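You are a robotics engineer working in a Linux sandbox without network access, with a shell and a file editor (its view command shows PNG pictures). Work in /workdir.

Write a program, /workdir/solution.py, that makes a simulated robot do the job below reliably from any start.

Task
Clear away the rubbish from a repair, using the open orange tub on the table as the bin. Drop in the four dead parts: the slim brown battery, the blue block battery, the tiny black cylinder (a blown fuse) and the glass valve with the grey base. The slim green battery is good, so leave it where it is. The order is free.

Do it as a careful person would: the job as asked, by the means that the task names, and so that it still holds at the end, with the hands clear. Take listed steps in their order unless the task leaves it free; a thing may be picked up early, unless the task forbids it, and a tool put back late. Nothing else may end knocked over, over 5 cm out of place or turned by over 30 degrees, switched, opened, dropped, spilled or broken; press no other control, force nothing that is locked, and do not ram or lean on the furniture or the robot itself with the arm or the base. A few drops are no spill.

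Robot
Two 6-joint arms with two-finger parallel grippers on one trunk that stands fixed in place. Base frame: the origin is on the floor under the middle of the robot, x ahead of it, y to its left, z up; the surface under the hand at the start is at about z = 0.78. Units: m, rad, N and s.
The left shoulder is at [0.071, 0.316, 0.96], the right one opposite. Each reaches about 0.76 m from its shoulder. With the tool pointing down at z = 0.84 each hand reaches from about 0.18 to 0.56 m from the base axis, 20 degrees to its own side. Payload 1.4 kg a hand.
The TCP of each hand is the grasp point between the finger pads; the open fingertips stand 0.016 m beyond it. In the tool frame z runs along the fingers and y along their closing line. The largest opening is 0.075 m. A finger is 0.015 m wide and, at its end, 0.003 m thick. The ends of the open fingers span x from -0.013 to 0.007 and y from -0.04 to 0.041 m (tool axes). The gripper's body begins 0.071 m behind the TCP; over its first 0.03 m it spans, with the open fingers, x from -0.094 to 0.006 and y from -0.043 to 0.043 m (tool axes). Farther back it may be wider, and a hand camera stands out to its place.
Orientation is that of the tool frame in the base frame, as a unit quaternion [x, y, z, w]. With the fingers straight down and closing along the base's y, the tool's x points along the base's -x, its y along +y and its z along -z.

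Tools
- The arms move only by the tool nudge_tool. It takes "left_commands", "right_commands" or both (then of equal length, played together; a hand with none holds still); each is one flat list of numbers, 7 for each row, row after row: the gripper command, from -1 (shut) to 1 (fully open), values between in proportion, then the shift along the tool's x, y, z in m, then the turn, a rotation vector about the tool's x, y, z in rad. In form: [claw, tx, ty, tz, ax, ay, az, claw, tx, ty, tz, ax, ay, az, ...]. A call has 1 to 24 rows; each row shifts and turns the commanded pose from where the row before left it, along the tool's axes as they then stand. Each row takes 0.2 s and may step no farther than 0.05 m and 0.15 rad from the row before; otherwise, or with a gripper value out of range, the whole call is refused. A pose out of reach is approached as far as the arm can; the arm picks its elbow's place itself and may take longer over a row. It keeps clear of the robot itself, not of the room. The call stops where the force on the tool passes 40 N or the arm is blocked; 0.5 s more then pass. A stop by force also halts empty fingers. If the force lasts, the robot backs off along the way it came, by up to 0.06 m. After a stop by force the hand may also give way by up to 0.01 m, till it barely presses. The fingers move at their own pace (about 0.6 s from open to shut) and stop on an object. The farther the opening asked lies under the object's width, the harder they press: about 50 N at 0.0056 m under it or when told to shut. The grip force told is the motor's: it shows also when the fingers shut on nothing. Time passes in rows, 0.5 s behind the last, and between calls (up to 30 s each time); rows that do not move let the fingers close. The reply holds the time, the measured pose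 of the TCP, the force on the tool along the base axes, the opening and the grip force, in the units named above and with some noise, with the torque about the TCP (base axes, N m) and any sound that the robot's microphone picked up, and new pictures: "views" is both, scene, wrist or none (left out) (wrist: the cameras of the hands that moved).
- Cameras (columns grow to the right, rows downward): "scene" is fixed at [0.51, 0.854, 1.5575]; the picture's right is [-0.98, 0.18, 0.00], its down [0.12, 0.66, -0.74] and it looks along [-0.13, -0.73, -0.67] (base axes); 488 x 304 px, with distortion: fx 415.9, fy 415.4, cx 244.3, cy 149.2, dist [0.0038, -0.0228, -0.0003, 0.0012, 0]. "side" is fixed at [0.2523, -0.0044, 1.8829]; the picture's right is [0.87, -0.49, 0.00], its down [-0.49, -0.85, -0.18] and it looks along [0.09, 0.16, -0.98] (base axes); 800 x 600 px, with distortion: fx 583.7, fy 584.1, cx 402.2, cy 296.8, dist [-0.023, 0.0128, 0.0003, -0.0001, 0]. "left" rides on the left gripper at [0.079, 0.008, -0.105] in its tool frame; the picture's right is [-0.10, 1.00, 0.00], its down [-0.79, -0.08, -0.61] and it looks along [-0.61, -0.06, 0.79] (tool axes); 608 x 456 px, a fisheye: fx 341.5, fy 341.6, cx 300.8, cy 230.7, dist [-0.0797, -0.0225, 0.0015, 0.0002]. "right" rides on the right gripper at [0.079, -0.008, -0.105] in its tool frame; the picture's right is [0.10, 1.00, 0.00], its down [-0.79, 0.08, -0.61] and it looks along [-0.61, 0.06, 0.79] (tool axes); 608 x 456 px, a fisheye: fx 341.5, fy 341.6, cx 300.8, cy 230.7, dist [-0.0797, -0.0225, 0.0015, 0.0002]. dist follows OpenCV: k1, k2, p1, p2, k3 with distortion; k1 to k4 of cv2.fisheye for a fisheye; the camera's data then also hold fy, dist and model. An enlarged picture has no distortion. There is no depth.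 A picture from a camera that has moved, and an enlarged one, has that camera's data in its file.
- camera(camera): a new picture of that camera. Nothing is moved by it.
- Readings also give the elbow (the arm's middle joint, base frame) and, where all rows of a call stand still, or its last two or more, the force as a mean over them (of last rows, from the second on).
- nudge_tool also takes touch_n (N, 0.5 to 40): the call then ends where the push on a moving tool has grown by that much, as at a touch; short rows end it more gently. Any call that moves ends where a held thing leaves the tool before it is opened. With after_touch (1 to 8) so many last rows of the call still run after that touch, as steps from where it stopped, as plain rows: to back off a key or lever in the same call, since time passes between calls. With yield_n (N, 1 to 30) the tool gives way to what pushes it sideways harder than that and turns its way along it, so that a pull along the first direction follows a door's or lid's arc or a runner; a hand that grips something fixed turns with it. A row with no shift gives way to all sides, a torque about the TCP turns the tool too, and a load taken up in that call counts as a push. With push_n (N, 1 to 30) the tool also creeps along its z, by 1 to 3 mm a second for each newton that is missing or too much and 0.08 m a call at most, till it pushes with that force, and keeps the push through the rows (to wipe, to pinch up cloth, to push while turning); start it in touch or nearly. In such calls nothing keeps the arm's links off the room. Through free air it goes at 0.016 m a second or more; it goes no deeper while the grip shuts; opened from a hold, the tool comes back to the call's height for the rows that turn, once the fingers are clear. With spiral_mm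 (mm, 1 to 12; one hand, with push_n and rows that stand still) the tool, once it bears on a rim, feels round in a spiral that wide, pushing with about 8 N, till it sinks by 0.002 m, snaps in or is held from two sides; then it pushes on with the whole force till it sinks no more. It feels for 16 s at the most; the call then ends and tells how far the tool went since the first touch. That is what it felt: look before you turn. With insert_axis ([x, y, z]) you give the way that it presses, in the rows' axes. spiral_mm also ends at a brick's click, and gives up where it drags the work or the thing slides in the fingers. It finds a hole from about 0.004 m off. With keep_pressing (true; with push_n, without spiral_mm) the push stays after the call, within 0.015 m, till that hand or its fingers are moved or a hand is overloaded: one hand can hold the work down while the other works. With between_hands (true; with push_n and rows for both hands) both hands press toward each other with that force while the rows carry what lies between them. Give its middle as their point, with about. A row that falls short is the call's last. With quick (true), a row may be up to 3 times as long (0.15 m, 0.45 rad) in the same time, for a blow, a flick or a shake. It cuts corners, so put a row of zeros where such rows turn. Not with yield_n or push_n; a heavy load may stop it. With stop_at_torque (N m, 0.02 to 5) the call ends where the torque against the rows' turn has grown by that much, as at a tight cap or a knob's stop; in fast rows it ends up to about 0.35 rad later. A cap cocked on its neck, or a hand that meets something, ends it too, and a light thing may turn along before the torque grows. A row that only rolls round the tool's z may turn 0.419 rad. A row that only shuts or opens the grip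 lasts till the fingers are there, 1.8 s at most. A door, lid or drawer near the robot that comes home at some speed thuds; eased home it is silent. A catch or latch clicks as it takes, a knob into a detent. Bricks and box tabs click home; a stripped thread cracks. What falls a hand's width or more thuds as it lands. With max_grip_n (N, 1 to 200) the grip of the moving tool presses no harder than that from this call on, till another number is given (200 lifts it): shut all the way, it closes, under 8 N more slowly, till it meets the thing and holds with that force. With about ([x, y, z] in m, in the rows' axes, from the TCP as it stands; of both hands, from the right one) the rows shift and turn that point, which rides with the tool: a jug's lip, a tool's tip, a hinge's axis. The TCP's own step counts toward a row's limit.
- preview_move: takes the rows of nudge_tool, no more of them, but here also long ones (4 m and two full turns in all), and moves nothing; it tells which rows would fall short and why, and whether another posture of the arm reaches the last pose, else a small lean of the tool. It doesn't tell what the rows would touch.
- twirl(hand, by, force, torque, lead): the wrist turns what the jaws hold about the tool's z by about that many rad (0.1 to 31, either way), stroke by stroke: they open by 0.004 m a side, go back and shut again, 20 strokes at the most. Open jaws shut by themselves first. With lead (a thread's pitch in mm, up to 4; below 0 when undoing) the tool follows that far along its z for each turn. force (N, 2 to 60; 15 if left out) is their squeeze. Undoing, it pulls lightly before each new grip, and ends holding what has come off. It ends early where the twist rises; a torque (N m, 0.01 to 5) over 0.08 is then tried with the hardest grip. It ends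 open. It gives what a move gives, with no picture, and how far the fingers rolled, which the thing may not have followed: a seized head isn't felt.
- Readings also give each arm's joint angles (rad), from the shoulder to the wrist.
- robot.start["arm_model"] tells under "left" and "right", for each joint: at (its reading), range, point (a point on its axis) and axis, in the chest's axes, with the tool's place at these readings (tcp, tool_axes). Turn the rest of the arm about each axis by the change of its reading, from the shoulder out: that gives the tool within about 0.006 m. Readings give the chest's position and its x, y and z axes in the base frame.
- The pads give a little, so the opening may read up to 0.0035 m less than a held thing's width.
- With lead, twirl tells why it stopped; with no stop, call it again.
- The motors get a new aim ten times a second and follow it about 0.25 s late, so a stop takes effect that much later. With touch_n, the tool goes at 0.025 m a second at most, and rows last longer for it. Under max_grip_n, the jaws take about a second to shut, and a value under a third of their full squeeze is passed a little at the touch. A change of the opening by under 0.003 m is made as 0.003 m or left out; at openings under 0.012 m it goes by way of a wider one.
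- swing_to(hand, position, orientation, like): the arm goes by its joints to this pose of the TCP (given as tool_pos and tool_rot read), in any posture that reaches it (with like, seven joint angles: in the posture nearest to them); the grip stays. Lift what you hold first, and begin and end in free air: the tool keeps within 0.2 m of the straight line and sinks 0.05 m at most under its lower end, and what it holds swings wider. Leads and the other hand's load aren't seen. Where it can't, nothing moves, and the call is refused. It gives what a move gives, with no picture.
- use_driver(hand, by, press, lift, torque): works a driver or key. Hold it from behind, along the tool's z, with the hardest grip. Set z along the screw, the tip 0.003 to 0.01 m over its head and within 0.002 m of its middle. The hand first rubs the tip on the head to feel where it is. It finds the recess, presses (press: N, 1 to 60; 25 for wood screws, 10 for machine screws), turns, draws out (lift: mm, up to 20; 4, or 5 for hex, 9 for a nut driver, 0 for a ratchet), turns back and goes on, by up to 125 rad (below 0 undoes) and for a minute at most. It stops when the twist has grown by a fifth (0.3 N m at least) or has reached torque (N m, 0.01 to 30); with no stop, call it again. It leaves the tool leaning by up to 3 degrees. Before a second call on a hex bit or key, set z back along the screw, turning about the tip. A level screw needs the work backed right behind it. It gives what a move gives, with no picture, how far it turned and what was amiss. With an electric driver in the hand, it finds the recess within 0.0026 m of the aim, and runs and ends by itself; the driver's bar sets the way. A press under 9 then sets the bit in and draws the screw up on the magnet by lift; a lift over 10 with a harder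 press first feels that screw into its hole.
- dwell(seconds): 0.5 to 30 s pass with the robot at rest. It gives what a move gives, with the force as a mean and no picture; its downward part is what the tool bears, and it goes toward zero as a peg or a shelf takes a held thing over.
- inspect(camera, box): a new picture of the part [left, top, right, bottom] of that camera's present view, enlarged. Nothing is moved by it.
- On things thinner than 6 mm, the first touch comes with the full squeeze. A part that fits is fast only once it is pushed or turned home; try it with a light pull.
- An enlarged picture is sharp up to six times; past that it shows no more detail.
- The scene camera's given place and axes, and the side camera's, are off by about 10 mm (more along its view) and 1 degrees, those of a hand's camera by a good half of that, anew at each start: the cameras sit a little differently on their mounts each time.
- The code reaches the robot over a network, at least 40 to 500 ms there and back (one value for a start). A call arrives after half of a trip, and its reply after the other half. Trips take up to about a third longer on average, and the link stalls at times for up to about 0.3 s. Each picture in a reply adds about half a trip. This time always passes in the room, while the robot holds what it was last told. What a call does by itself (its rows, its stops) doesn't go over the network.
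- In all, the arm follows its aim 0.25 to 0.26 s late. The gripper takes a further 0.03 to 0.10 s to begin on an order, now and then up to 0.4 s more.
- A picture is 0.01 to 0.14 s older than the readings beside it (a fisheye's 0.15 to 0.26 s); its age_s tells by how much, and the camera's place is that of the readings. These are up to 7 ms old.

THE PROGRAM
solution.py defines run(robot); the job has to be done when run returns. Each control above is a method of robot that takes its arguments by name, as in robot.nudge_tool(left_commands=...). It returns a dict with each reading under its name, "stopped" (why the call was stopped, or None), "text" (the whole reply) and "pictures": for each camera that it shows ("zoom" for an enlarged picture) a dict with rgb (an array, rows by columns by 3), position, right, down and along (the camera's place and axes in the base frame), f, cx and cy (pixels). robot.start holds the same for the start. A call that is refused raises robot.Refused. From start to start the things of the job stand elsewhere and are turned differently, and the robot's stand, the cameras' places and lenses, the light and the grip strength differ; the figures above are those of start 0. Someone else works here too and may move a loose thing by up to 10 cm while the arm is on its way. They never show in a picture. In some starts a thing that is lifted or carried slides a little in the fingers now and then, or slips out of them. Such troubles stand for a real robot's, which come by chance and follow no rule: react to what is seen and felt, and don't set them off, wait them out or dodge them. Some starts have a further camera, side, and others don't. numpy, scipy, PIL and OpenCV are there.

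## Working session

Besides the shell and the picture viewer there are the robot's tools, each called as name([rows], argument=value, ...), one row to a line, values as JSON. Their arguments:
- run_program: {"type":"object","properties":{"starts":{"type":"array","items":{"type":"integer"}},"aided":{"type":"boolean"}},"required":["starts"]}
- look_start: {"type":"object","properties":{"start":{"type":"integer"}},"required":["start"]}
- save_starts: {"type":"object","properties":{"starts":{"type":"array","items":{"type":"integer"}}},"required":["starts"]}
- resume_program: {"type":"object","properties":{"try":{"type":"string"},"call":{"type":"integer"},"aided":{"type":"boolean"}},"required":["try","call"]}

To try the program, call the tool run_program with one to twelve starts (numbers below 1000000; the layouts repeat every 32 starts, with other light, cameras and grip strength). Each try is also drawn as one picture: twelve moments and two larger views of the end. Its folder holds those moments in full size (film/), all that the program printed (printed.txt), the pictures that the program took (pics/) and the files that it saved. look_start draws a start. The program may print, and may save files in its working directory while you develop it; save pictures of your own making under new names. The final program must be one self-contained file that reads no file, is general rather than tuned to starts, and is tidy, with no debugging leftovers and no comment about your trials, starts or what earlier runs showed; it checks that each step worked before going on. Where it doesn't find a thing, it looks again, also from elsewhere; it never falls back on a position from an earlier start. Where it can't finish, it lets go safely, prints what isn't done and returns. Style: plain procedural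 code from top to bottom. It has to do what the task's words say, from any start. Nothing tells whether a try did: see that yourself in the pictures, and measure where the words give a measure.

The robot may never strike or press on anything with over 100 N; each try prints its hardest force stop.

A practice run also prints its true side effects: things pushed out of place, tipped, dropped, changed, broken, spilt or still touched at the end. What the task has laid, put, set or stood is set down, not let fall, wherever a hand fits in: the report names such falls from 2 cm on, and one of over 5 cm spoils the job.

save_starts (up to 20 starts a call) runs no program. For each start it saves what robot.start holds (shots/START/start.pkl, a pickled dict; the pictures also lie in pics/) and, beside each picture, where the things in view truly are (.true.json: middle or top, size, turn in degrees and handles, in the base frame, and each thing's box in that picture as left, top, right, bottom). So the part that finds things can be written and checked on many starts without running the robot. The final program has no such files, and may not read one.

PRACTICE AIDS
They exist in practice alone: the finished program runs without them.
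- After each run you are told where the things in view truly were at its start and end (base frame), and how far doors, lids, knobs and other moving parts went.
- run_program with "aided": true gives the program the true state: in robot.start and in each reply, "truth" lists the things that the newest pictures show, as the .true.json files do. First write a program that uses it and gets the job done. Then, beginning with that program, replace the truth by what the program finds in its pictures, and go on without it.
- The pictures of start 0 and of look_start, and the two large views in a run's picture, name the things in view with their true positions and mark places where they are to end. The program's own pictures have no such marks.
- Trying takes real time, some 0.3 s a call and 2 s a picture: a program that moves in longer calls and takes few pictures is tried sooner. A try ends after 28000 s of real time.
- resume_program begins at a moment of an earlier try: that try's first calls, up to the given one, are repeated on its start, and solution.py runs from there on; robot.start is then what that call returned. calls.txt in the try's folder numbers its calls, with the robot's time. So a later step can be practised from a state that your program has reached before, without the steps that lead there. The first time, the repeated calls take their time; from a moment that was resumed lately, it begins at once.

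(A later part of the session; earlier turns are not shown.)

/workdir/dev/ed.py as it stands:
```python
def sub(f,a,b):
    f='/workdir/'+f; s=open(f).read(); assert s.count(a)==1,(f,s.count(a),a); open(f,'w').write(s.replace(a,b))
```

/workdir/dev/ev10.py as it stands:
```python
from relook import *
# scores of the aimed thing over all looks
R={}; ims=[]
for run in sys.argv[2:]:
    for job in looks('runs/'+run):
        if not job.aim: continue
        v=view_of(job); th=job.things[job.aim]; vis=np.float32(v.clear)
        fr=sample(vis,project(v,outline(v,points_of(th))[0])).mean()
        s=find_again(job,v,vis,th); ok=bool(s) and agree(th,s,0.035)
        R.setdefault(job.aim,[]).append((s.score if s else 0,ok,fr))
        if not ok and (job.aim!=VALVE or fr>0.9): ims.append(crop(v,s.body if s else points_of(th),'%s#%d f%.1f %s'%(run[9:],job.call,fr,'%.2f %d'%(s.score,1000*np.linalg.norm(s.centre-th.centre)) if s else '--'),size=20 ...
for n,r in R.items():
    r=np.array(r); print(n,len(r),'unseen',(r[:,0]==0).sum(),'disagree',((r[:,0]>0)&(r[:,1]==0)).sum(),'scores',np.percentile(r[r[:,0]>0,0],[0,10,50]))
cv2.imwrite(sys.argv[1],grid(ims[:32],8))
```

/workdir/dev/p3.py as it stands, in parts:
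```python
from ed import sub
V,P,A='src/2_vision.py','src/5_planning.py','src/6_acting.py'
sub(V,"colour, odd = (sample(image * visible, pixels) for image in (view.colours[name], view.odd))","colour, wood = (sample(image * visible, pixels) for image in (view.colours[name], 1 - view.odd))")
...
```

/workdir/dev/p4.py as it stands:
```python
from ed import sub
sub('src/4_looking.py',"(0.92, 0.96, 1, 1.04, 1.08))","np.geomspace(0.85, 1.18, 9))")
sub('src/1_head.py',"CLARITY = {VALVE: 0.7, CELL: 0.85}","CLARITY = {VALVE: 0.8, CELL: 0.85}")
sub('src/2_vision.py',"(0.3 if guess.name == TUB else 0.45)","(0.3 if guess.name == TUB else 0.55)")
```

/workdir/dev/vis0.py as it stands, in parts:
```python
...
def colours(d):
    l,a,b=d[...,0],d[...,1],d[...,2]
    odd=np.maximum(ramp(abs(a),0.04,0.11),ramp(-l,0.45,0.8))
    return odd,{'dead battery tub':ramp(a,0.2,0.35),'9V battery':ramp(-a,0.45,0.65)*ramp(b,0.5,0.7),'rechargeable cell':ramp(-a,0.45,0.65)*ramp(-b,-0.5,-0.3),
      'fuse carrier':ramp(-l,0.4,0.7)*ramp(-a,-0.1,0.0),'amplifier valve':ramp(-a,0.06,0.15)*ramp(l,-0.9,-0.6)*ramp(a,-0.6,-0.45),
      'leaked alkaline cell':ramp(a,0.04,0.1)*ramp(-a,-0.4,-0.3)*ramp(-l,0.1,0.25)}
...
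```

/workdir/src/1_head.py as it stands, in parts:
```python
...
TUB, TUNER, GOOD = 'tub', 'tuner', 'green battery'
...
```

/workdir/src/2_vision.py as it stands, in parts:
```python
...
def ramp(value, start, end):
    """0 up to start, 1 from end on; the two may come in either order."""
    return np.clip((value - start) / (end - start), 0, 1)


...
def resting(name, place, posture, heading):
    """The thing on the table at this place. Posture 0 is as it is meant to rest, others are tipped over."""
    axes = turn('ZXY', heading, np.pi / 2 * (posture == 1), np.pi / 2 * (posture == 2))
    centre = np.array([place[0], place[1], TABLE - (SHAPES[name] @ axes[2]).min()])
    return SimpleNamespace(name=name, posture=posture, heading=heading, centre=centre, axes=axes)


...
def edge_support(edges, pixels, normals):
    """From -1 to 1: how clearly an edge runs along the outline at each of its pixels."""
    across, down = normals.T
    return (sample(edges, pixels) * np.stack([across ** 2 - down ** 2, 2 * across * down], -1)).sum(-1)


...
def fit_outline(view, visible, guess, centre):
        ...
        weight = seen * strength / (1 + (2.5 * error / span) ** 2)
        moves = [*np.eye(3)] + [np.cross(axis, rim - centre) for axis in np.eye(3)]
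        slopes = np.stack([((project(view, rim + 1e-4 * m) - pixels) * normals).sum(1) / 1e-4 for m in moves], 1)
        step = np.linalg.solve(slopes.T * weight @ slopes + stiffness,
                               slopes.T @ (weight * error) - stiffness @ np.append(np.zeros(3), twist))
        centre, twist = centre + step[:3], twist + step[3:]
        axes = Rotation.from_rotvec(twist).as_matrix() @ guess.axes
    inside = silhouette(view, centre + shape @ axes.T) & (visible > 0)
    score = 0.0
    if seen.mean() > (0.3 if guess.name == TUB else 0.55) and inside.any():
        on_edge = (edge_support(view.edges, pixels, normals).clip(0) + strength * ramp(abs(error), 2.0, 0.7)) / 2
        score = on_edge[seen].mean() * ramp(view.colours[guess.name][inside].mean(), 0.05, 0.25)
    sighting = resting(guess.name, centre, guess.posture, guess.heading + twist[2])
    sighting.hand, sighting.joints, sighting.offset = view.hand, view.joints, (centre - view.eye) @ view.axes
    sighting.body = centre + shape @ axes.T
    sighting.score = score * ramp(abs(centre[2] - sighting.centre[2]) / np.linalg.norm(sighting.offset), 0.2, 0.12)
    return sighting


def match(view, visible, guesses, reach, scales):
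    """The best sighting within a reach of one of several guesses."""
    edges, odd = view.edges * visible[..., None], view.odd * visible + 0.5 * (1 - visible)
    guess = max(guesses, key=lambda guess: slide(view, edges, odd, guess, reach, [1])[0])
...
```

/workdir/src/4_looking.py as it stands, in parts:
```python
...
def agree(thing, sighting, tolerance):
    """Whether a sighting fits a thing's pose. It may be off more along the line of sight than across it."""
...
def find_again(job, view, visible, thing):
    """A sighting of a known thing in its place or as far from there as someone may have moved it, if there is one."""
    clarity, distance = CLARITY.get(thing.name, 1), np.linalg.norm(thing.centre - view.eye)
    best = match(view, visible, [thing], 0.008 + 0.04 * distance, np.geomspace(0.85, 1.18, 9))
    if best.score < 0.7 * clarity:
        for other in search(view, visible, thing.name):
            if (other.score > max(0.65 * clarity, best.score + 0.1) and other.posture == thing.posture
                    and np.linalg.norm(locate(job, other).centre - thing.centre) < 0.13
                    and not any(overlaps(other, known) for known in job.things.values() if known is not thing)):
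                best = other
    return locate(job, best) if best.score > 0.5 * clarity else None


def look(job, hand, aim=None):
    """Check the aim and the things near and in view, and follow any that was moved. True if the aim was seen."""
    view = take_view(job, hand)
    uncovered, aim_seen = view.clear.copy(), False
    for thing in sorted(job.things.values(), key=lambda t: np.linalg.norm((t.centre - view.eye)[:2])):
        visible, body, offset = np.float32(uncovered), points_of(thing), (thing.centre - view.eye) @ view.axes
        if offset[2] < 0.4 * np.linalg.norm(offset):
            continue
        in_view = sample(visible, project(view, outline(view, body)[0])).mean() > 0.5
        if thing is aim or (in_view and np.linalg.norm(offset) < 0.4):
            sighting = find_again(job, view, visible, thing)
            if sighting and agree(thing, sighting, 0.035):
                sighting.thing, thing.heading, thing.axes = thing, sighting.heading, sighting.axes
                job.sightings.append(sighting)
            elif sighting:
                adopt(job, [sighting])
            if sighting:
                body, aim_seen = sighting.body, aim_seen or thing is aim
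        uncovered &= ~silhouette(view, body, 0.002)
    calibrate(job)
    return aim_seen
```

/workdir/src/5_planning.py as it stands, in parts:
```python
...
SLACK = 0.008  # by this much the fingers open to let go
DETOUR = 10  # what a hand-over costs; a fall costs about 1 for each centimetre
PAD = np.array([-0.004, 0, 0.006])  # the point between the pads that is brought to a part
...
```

View /workdir/dev/v.png

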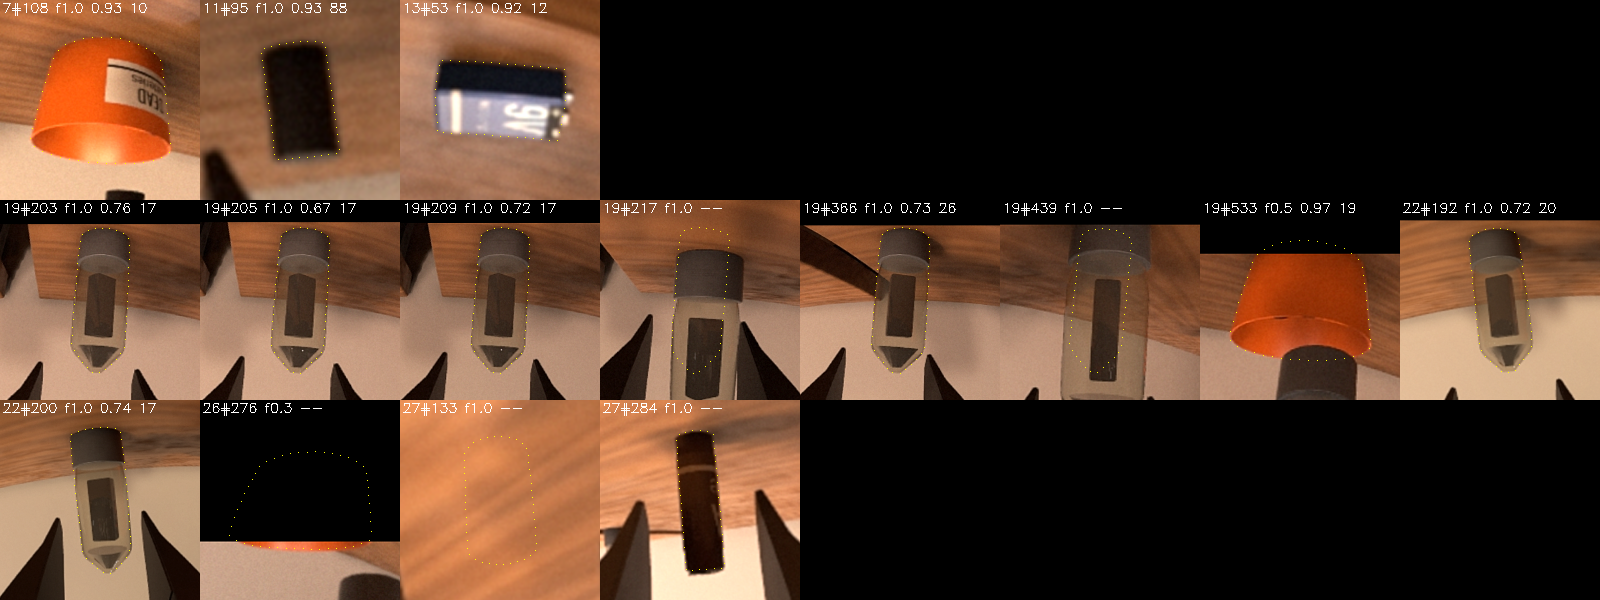

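```bash
cd /workdir && for s in 7 9 13 22; do echo == $s; grep -E "creep|release|GRIP|DELIV|STOP|SOUND|settle|NEW|closed" runs/011_start$s/trace.txt | cut -c1-130 | sed 's/ tub\[.*//' | head -48; done
```

```text
== 7
#48 GRIP blue block battery left pitch 35 cost 1.4 open 51 0s
#63  creep 5 [1, -1, 1] True [-0.1, -0.1, 1.3]
#65  closed 26 22.5
#67 DELIVER pitch 70 bottom 51 cost 11.6 tub
#78  creep 6 [-1, 0, 1] True [-7.4, 4.0, 1.5]
#80  release low 52 belief-truth [-3, -2, 0] age 0 tub [-5, -3, 0] true z 72
#83 GRIP fuse right pitch 50 cost 1.3 open 41 1s
#101  creep 5 [0, 0, 0] True [-4.1, -2.3, 0.7]
#103  closed 15 19.6
#105 DELIVER pitch 50 bottom 42 cost 3.2 tub
#108  look r tub 0.93 d277 [7, -8, 0] NEW
#110 DELIVER pitch 50 bottom 42 cost 3.2 tub
#124  creep 8 [-1, 0, 0] True [0.2, 1.3, 1.4]
#126  release low 41 belief-truth [-6, -1, 0] age 0 tub [-5, -2, 0] true z 55
#129 GRIP brown battery right pitch 55 cost 1.3 open 39 2s
#143  creep 6 [-1, -1, 0] True [-4.3, -4.1, 1.5]
#145  closed 13 19.9
#147 DELIVER pitch 60 bottom 15 cost 4.1 tub
#154  settle 4 [0, 0, -7] True
#176  creep 17 [3, 1, 4] True [4.9, 1.7, 1.6]
#178  release low 18 belief-truth [-5, -2, -3] age 0 tub [-4, -3, 0] true z 47
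#181 GRIP valve right pitch 40 cost 1.7 open 55 1s
#197  creep 6 [-1, 0, 0] True [-4.9, -0.7, 0.2]
#199  closed 28 11.8
#201 DELIVER pitch 55 bottom 11 cost 8.3 tub
#224  creep 15 [4, 2, 7] False [2.6, 0.5, 2.9]
#226  release low 18 belief-truth [-5, -1, -1] age 0 tub [-3, -2, 0] true z 65
== 9
#48 GRIP blue block battery right pitch 45 cost 1.7 open 51 4s
#59  creep 4 [1, 1, 1] True [-1.7, -2.4, 2.1]
#61  closed 26 21.1
#63 DELIVER pitch 45 bottom 44 cost 8.5 tub
#81  creep 10 [-1, -1, -4] True [-7.7, -4.7, -1.0]
#83  release low 40 belief-truth [-4, -15, -3] age 0 tub [-4, -15, 0] true z 52
#86 GRIP fuse right pitch 50 cost 1.3 open 41 5s
#99  creep 5 [2, 1, 1] True [-2.4, -1.2, 4.3]
#101  closed 15 16.6
#103 DELIVER pitch 50 bottom 25 cost 3.1 tub
#110  settle 4 [0, 0, -4] True
#124  creep 13 [0, -1, -5] True [-12.3, -5.2, 0.2]
#126  release low 19 belief-truth [-4, -15, -2] age 0 tub [-5, -15, 0] true z 34
#129 GRIP brown battery left pitch 50 cost 1.2 open 39 3s
#146  creep 5 [-5, 3, -1] True [-3.5, 0.7, 1.9]
#151  settle 4 [-3, 2, -5] True
#155  closed 13 16.3
#157 DELIVER pitch 55 bottom 14 cost 4.8 tub
#177  creep 13 [0, 0, -2] True [0.4, -0.1, 1.4]
#179  release low 11 belief-truth [-6, -15, -1] age 0 tub [-4, -15, 0] true z 37
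#182 GRIP valve left pitch 60 cost 2.1 open 55 2s
#235 GRIP valve right pitch 45 cost 1.8 open 55 2s
#251  creep 7 [0, 0, -2] True [-4.8, -2.2, 1.0]
#253  closed 28 14.3
#254 STOP stopped in row 7 (right hand): the held thing left the tool; the commanded pose is now the measured one {}
#302 GRIP valve left pitch 60 cost 2.1 open 55 2s
#355 GRIP valve right pitch 45 cost 1.8 open 55 2s
#372  creep 7 [-1, 0, 0] True [-5.4, -1.9, 0.6]
#374  closed 28 14.9
#376 DELIVER pitch 45 bottom 24 cost 8.5 tub
#395  creep 10 [-1, 1, 0] True [-2.9, -1.6, 1.3]
#397  release low 24 belief-truth [-6, -14, 7] age 0 tub [-5, -15, 0] true z 61
== 13
#48 GRIP blue block battery right pitch 40 cost 2.4 open 70 3s
#53  look r blue 0.92 d233 [6, 2, 5] NEW brow 0.77 d245 [3, 0, 5] fuse 0.99 d261 [3, 0, 5] gree 0.97 d403 [3, -1, 5]
#54 GRIP blue block battery right pitch 40 cost 2.4 open 70 3s
#66  creep 5 [0, 1, -1] True [-0.6, -1.6, 0.8]
#67  look r blue 0.95 d134 [-1, 0, 1] brow 0.85 d151 [-11, 4, 1] NEW gree 0.94 d322 [-1, 0, 1]
#68  closed 48 20.6
#70 DELIVER pitch 50 bottom 42 cost 8.4 tub
#76  look r valv 0.51 d255 [21, -1, -1] NEW tub 0.97 d245 [0, -1, -1] gree 0.98 d356 [1, 0, -1]
#90  creep 8 [0, 0, -1] True [-0.9, 0.5, 0.7]
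#92  release low 39 belief-truth [2, -9, -4] age 0 tub [-3, -13, 0] true z 54
#95 GRIP fuse right pitch 50 cost 1.3 open 41 6s
#100  look r fuse 0.99 d235 [1, 0, 1] brow 0.75 d310 [14, -2, 1] NEW
#108  creep 5 [0, 1, 2] True [-1.7, -3.6, 1.0]
#110  closed 15 16.3
#112 DELIVER pitch 55 bottom 26 cost 2.9 tub
#130  creep 11 [-1, 0, -2] True [-7.2, -3.7, 1.2]
#132  release low 21 belief-truth [0, -11, -3] age 0 tub [-4, -13, 0] true z 38
#135 GRIP brown battery right pitch 50 cost 1.2 open 39 4s
#151  creep 6 [1, 1, 2] True [-1.9, -2.4, 1.1]
#153  closed 13 16.1
#155 DELIVER pitch 50 bottom 25 cost 4.8 tub
#176  creep 13 [-1, 1, -1] True [-10.9, -5.8, 0.8]
#178  release low 22 belief-truth [2, -11, -6] age 0 tub [-1, -14, 0] true z 53
#181 GRIP valve right pitch 45 cost 1.8 open 55 2s
#202  creep 7 [0, 0, 0] True [-5.0, -1.1, 1.1]
#204  closed 28 11.3
#206 DELIVER pitch 45 bottom 9 cost 6.9 tub
#229  creep 15 [5, 2, 8] False [5.5, 2.3, 3.9]
#231  release low 17 belief-truth [0, -11, 2] age 0 tub [-1, -12, 0] true z 59
== 22
#48 GRIP blue block battery left pitch 45 cost 1.8 open 51 2s
#62  creep 4 [-4, 1, -2] True [-3.3, -1.0, 2.0]
#64  closed 26 21.1
#66 DELIVER pitch 45 bottom 41 cost 8.6 tub
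#74  settle 4 [0, 0, -4] True
#90  creep 10 [-3, 0, -4] True [-15.4, 3.3, -0.6]
#92  release low 37 belief-truth [-1, -3, -1] age 0 tub [-3, -1, 0] true z 46
#95 GRIP fuse left pitch 50 cost 1.3 open 41 2s
#108  creep 5 [1, 0, 1] True [-5.2, 2.6, 1.9]
#110  closed 15 15.8
#112 DELIVER pitch 50 bottom 25 cost 3.8 tub
#130  creep 10 [-1, -1, -2] True [6.0, -1.0, 1.3]
#132  release low 21 belief-truth [-2, 0, -2] age 0 tub [-3, -2, 0] true z 36
#135 GRIP brown battery left pitch 40 cost 1.0 open 39 3s
#151  creep 5 [0, 0, 1] True [-2.3, -1.8, 0.8]
#153  closed 13 16.0
#155 DELIVER pitch 40 bottom 25 cost 5.7 tub
#171  creep 10 [-2, 1, 0] True [7.3, -1.8, 0.6]
#173  release low 22 belief-truth [-4, 1, -1] age 0 tub [-5, 1, 0] true z 48
#176 GRIP valve left pitch 55 cost 2.0 open 55 1s
#182  look l tub 0.97 d254 [0, 0, 0] valv 0.40 d287 [20, -3, 0] NEW
#183 GRIP valve left pitch 60 cost 2.1 open 55 1s
#199  creep 7 [2, 0, 1] True [-6.8, 2.4, 0.6]
#200  look l tub 0.99 d147 [1, 0, -1] valv 0.60 d134 [-14, 4, -1] NEW
#201 GRIP valve left pitch 55 cost 2.0 open 55 1s
#218  creep 8 [-1, 1, -4] True [-8.3, 2.6, 0.7]
#220  closed 29 13.6
#222 DELIVER pitch 55 bottom 25 cost 8.7 tub
#232  settle 4 [-1, 0, -6] True
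#249  creep 13 [4, 0, 20] False [-0.8, 0.1, 3.0]
#253 DELIVER pitch 55 bottom 24 cost 8.7 tub
#271  creep 11 [0, 0, -1] True [-0.9, -0.8, 1.0]
#273  release low 22 belief-truth [0, 0, 0] age 0 tub [0, 0, 0] true z 66
```

```bash
cd /workdir && cat dev/tl.py; python3 dev/tl.py runs/011_start13 leaked | head; python3 dev/tl.py runs/011_start7 dead | head -20;  python3 dev/tl.py runs/011_start27 fuse | head -8
```

```text
from base import *
# timeline of true places: tl.py run name
L=pickle.load(open(sys.argv[1]+'/log.pkl','rb')); last=None
for e in L:
    if e[0]=='call':
        for t in e[4].get('truth') or []:
            if sys.argv[2] in t['name']:
                c=np.array(t['centre'])
                if last is None or np.linalg.norm(c-last[1])>0.002: print('call',e[1],'t',e[4].get('t'),c,t.get('yaw'),t.get('tilt'),'prev seen',last and last[0])
                last=(e[1],c)
call 1 t 1.3 [0.42  0.071 0.805] -137.0 0 prev seen None
call 154 t 266.3 [0.381 0.029 0.915] -138.0 1 prev seen 153
call 156 t 271.9 [ 0.578 -0.064  0.936] -158.0 1 prev seen 155
call 157 t 273.6 [ 0.579 -0.064  0.929] -158.0 1 prev seen 156
call 159 t 276.5 [ 0.668 -0.026  0.906] -158.0 1 prev seen 158
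call 160 t 277.7 [ 0.665 -0.027  0.891] -158.0 2 prev seen 159
call 161 t 278.9 [ 0.666 -0.027  0.896] -158.0 1 prev seen 160
call 162 t 280.0 [ 0.666 -0.026  0.901] -158.0 1 prev seen 161
call 164 t 281.7 [ 0.667 -0.026  0.903] -158.0 1 prev seen 163
call 165 t 282.9 [ 0.666 -0.027  0.888] -158.0 1 prev seen 164
call 1 t 1.4 [ 0.701 -0.081  0.815] -116.0 0 prev seen None
call 81 t 117.8 [ 0.708 -0.092  0.815] -111.0 0 prev seen 80
call 228 t 316.0 [ 0.703 -0.093  0.815] -110.0 0 prev seen 227
call 1 t 1.5 [0.376 0.005 0.793] -77.0 0 prev seen None
call 131 t 217.0 [ 0.39  -0.094  0.793] -72.0 0 prev seen 130
call 241 t 396.5 [ 0.354 -0.051  0.906] -73.0 0 prev seen 240
call 243 t 402.4 [0.601 0.086 0.919] -49.0 6 prev seen 242
call 244 t 403.5 [0.601 0.086 0.909] -49.0 5 prev seen 243
call 245 t 404.7 [0.605 0.087 0.913] -48.0 6 prev seen 244
call 247 t 407.7 [0.707 0.048 0.886] -48.0 6 prev seen 246
call 248 t 408.9 [0.704 0.05  0.88 ] -48.0 5 prev seen 247
```

```bash
cd /workdir && cat > dev/p5.py <<'EOF'
from ed import sub
V,L,P='src/2_vision.py','src/4_looking.py','src/5_planning.py'
sub(V,'''    score = 0.0
    if seen.mean() > (0.3 if guess.name == TUB else 0.55) and inside.any():
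        on_edge = (edge_support(view.edges, pixels, normals).clip(0) + strength * ramp(abs(error), 2.0, 0.7)) / 2
        score = on_edge[seen].mean() * ramp(view.colours[guess.name][inside].mean(), 0.05, 0.25)
    sighting = resting(guess.name, centre, guess.posture, guess.heading + twist[2])
    sighting.hand, sighting.joints, sighting.offset = view.hand, view.joints, (centre - view.eye) @ view.axes
    sighting.body = centre + shape @ axes.T
    sighting.score = score * ramp(abs(centre[2] - sighting.centre[2]) / np.linalg.norm(sighting.offset), 0.2, 0.12)
    return sighting
''','''    sighting = resting(guess.name, centre, guess.posture, guess.heading + twist[2])
    sighting.hand, sighting.joints, sighting.offset = view.hand, view.joints, (centre - view.eye) @ view.axes
    sighting.body, sighting.fit, sighting.score = centre + shape @ axes.T, 0.0, 0.0
    if seen.mean() > (0.3 if guess.name == TUB else 0.55) and inside.any():
        on_edge = (edge_support(view.edges, pixels, normals).clip(0) + strength * ramp(abs(error), 2.0, 0.7)) / 2
        afloat = abs(centre[2] - sighting.centre[2]) / np.linalg.norm(sighting.offset)
        sighting.fit = on_edge[seen].mean() * ramp(afloat, 0.2, 0.12)
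        sighting.score = sighting.fit * ramp(view.colours[guess.name][inside].mean(), 0.05, 0.25)
    return sighting
''')
sub(L,'''    if best.score < 0.7 * clarity:
''','''    best.score = max(best.score, 0.75 * best.fit)  # close up, colours can be lost in the dark
    if best.score < 0.7 * clarity:
''')
sub(L,"            elif sighting:\n","            elif sighting and (thing is aim or not agree(thing, sighting, 0.08)):\n")
sub(P,"DETOUR = 10 ","DETOUR = 8.5 ")
EOF
PYTHONPATH=dev python3 dev/p5.py; export OMP_NUM_THREADS=1; python3 dev/plan1.py 7 9 11 19 27 22 > dev/e1.txt & python3 dev/plan1.py 26 20 6 10 25 0; wait; cat dev/e1.txt; python3 dev/build.py dev
```

```text
26 blue l g45 c1.6 r45/0 b45 0,-14 | fuse l g45 c1.2 r50/5 b25 21,-7 | brow l g45 c1.1 r45/0 b25 0,-14 | valv l g55 c2.1 r55/0 b13 0,21 13s
20 blue l g35 c2.4 r50/15 b42 0,-14 | fuse l g50 c1.3 r55/5 b34 14,-7 | brow l g55 c1.3 r60/5 b22 28,7 | valv r g55 c2.0 r70/15 b13 -7,14 4s
6 blue l g20 c1.2 r25/16 b17 7,-14 | fuse l g30 c0.9 r30/0 b25 7,-14 | brow l g25 c1.8 r25/0 b25 -14,-7 | valv r g45 c1.8 r45/0 b6 0,21 24s
10 blue l g15 c2.4 r30/15 b30 14,-7 | fuse l g30 c0.9 r30/0 b25 7,-7 | brow l g35 c1.0 r25/22 b6 7,21 | valv l g35 c1.6 r35/0 b7 -21,7 22s
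25 blue r g40 c1.7 r40/0 b30 7,7 | fuse r g45 c1.6 r45/0 b25 21,7 | brow r g40 c1.0 r40/0 b25 -14,-7 | valv r g40 c1.7 r40/0 b25 -14,-7 18s
0 blue l g15 c1.1 r15/10 b9 0,14 | fuse l g15 c0.7 r15/0 b25 0,7 | brow l g30 c0.9 r30/0 b7 14,-21 | valv l g25 c1.4 r20/5 b14 -14,-14 31s
7 blue RELAY l[ 0.54 -0.02] | blue r g45 c2.4 r55/10 b43 14,7 | fuse r g35 c1.0 r55/20 b33 14,7 | brow r g55 c1.3 r60/5 b26 21,-14 | valv r g50 c1.9 r50/0 b11 -21,-7 7s
9 blue l g50 c2.4 r50/0 b42 14,-7 | fuse l g50 c1.3 r50/0 b25 21,-14 | brow l g50 c1.2 r50/0 b25 0,-14 | valv l g60 c2.1 r55/5 b7 -14,7 13s
11 blue l g30 c1.4 r45/15 b35 0,-7 | fuse l g45 c1.2 r45/0 b26 14,-7 | brow l g40 c1.0 r40/0 b25 -14,0 | valv l g55 c2.0 r55/0 b25 -14,0 11s
19 blue l g45 c2.0 r45/0 b39 0,-14 | fuse l g45 c1.2 r45/0 b26 14,-14 | brow l g40 c1.0 r40/0 b25 -14,0 | valv r g55 c2.0 r65/10 b8 7,14 12s
27 blue l g50 c1.7 r50/0 b47 0,-14 | fuse l g50 c1.3 r55/5 b34 14,-7 | brow l g55 c1.3 r60/5 b22 28,7 | valv r g55 c2.0 r70/15 b13 -7,14 9s
22 blue l g45 c1.8 r45/0 b39 7,7 | fuse l g50 c1.3 r50/0 b25 28,-7 | brow l g45 c1.1 r45/0 b25 0,7 | valv l g55 c2.0 r55/0 b25 -7,-21 9s
1223 lines
```

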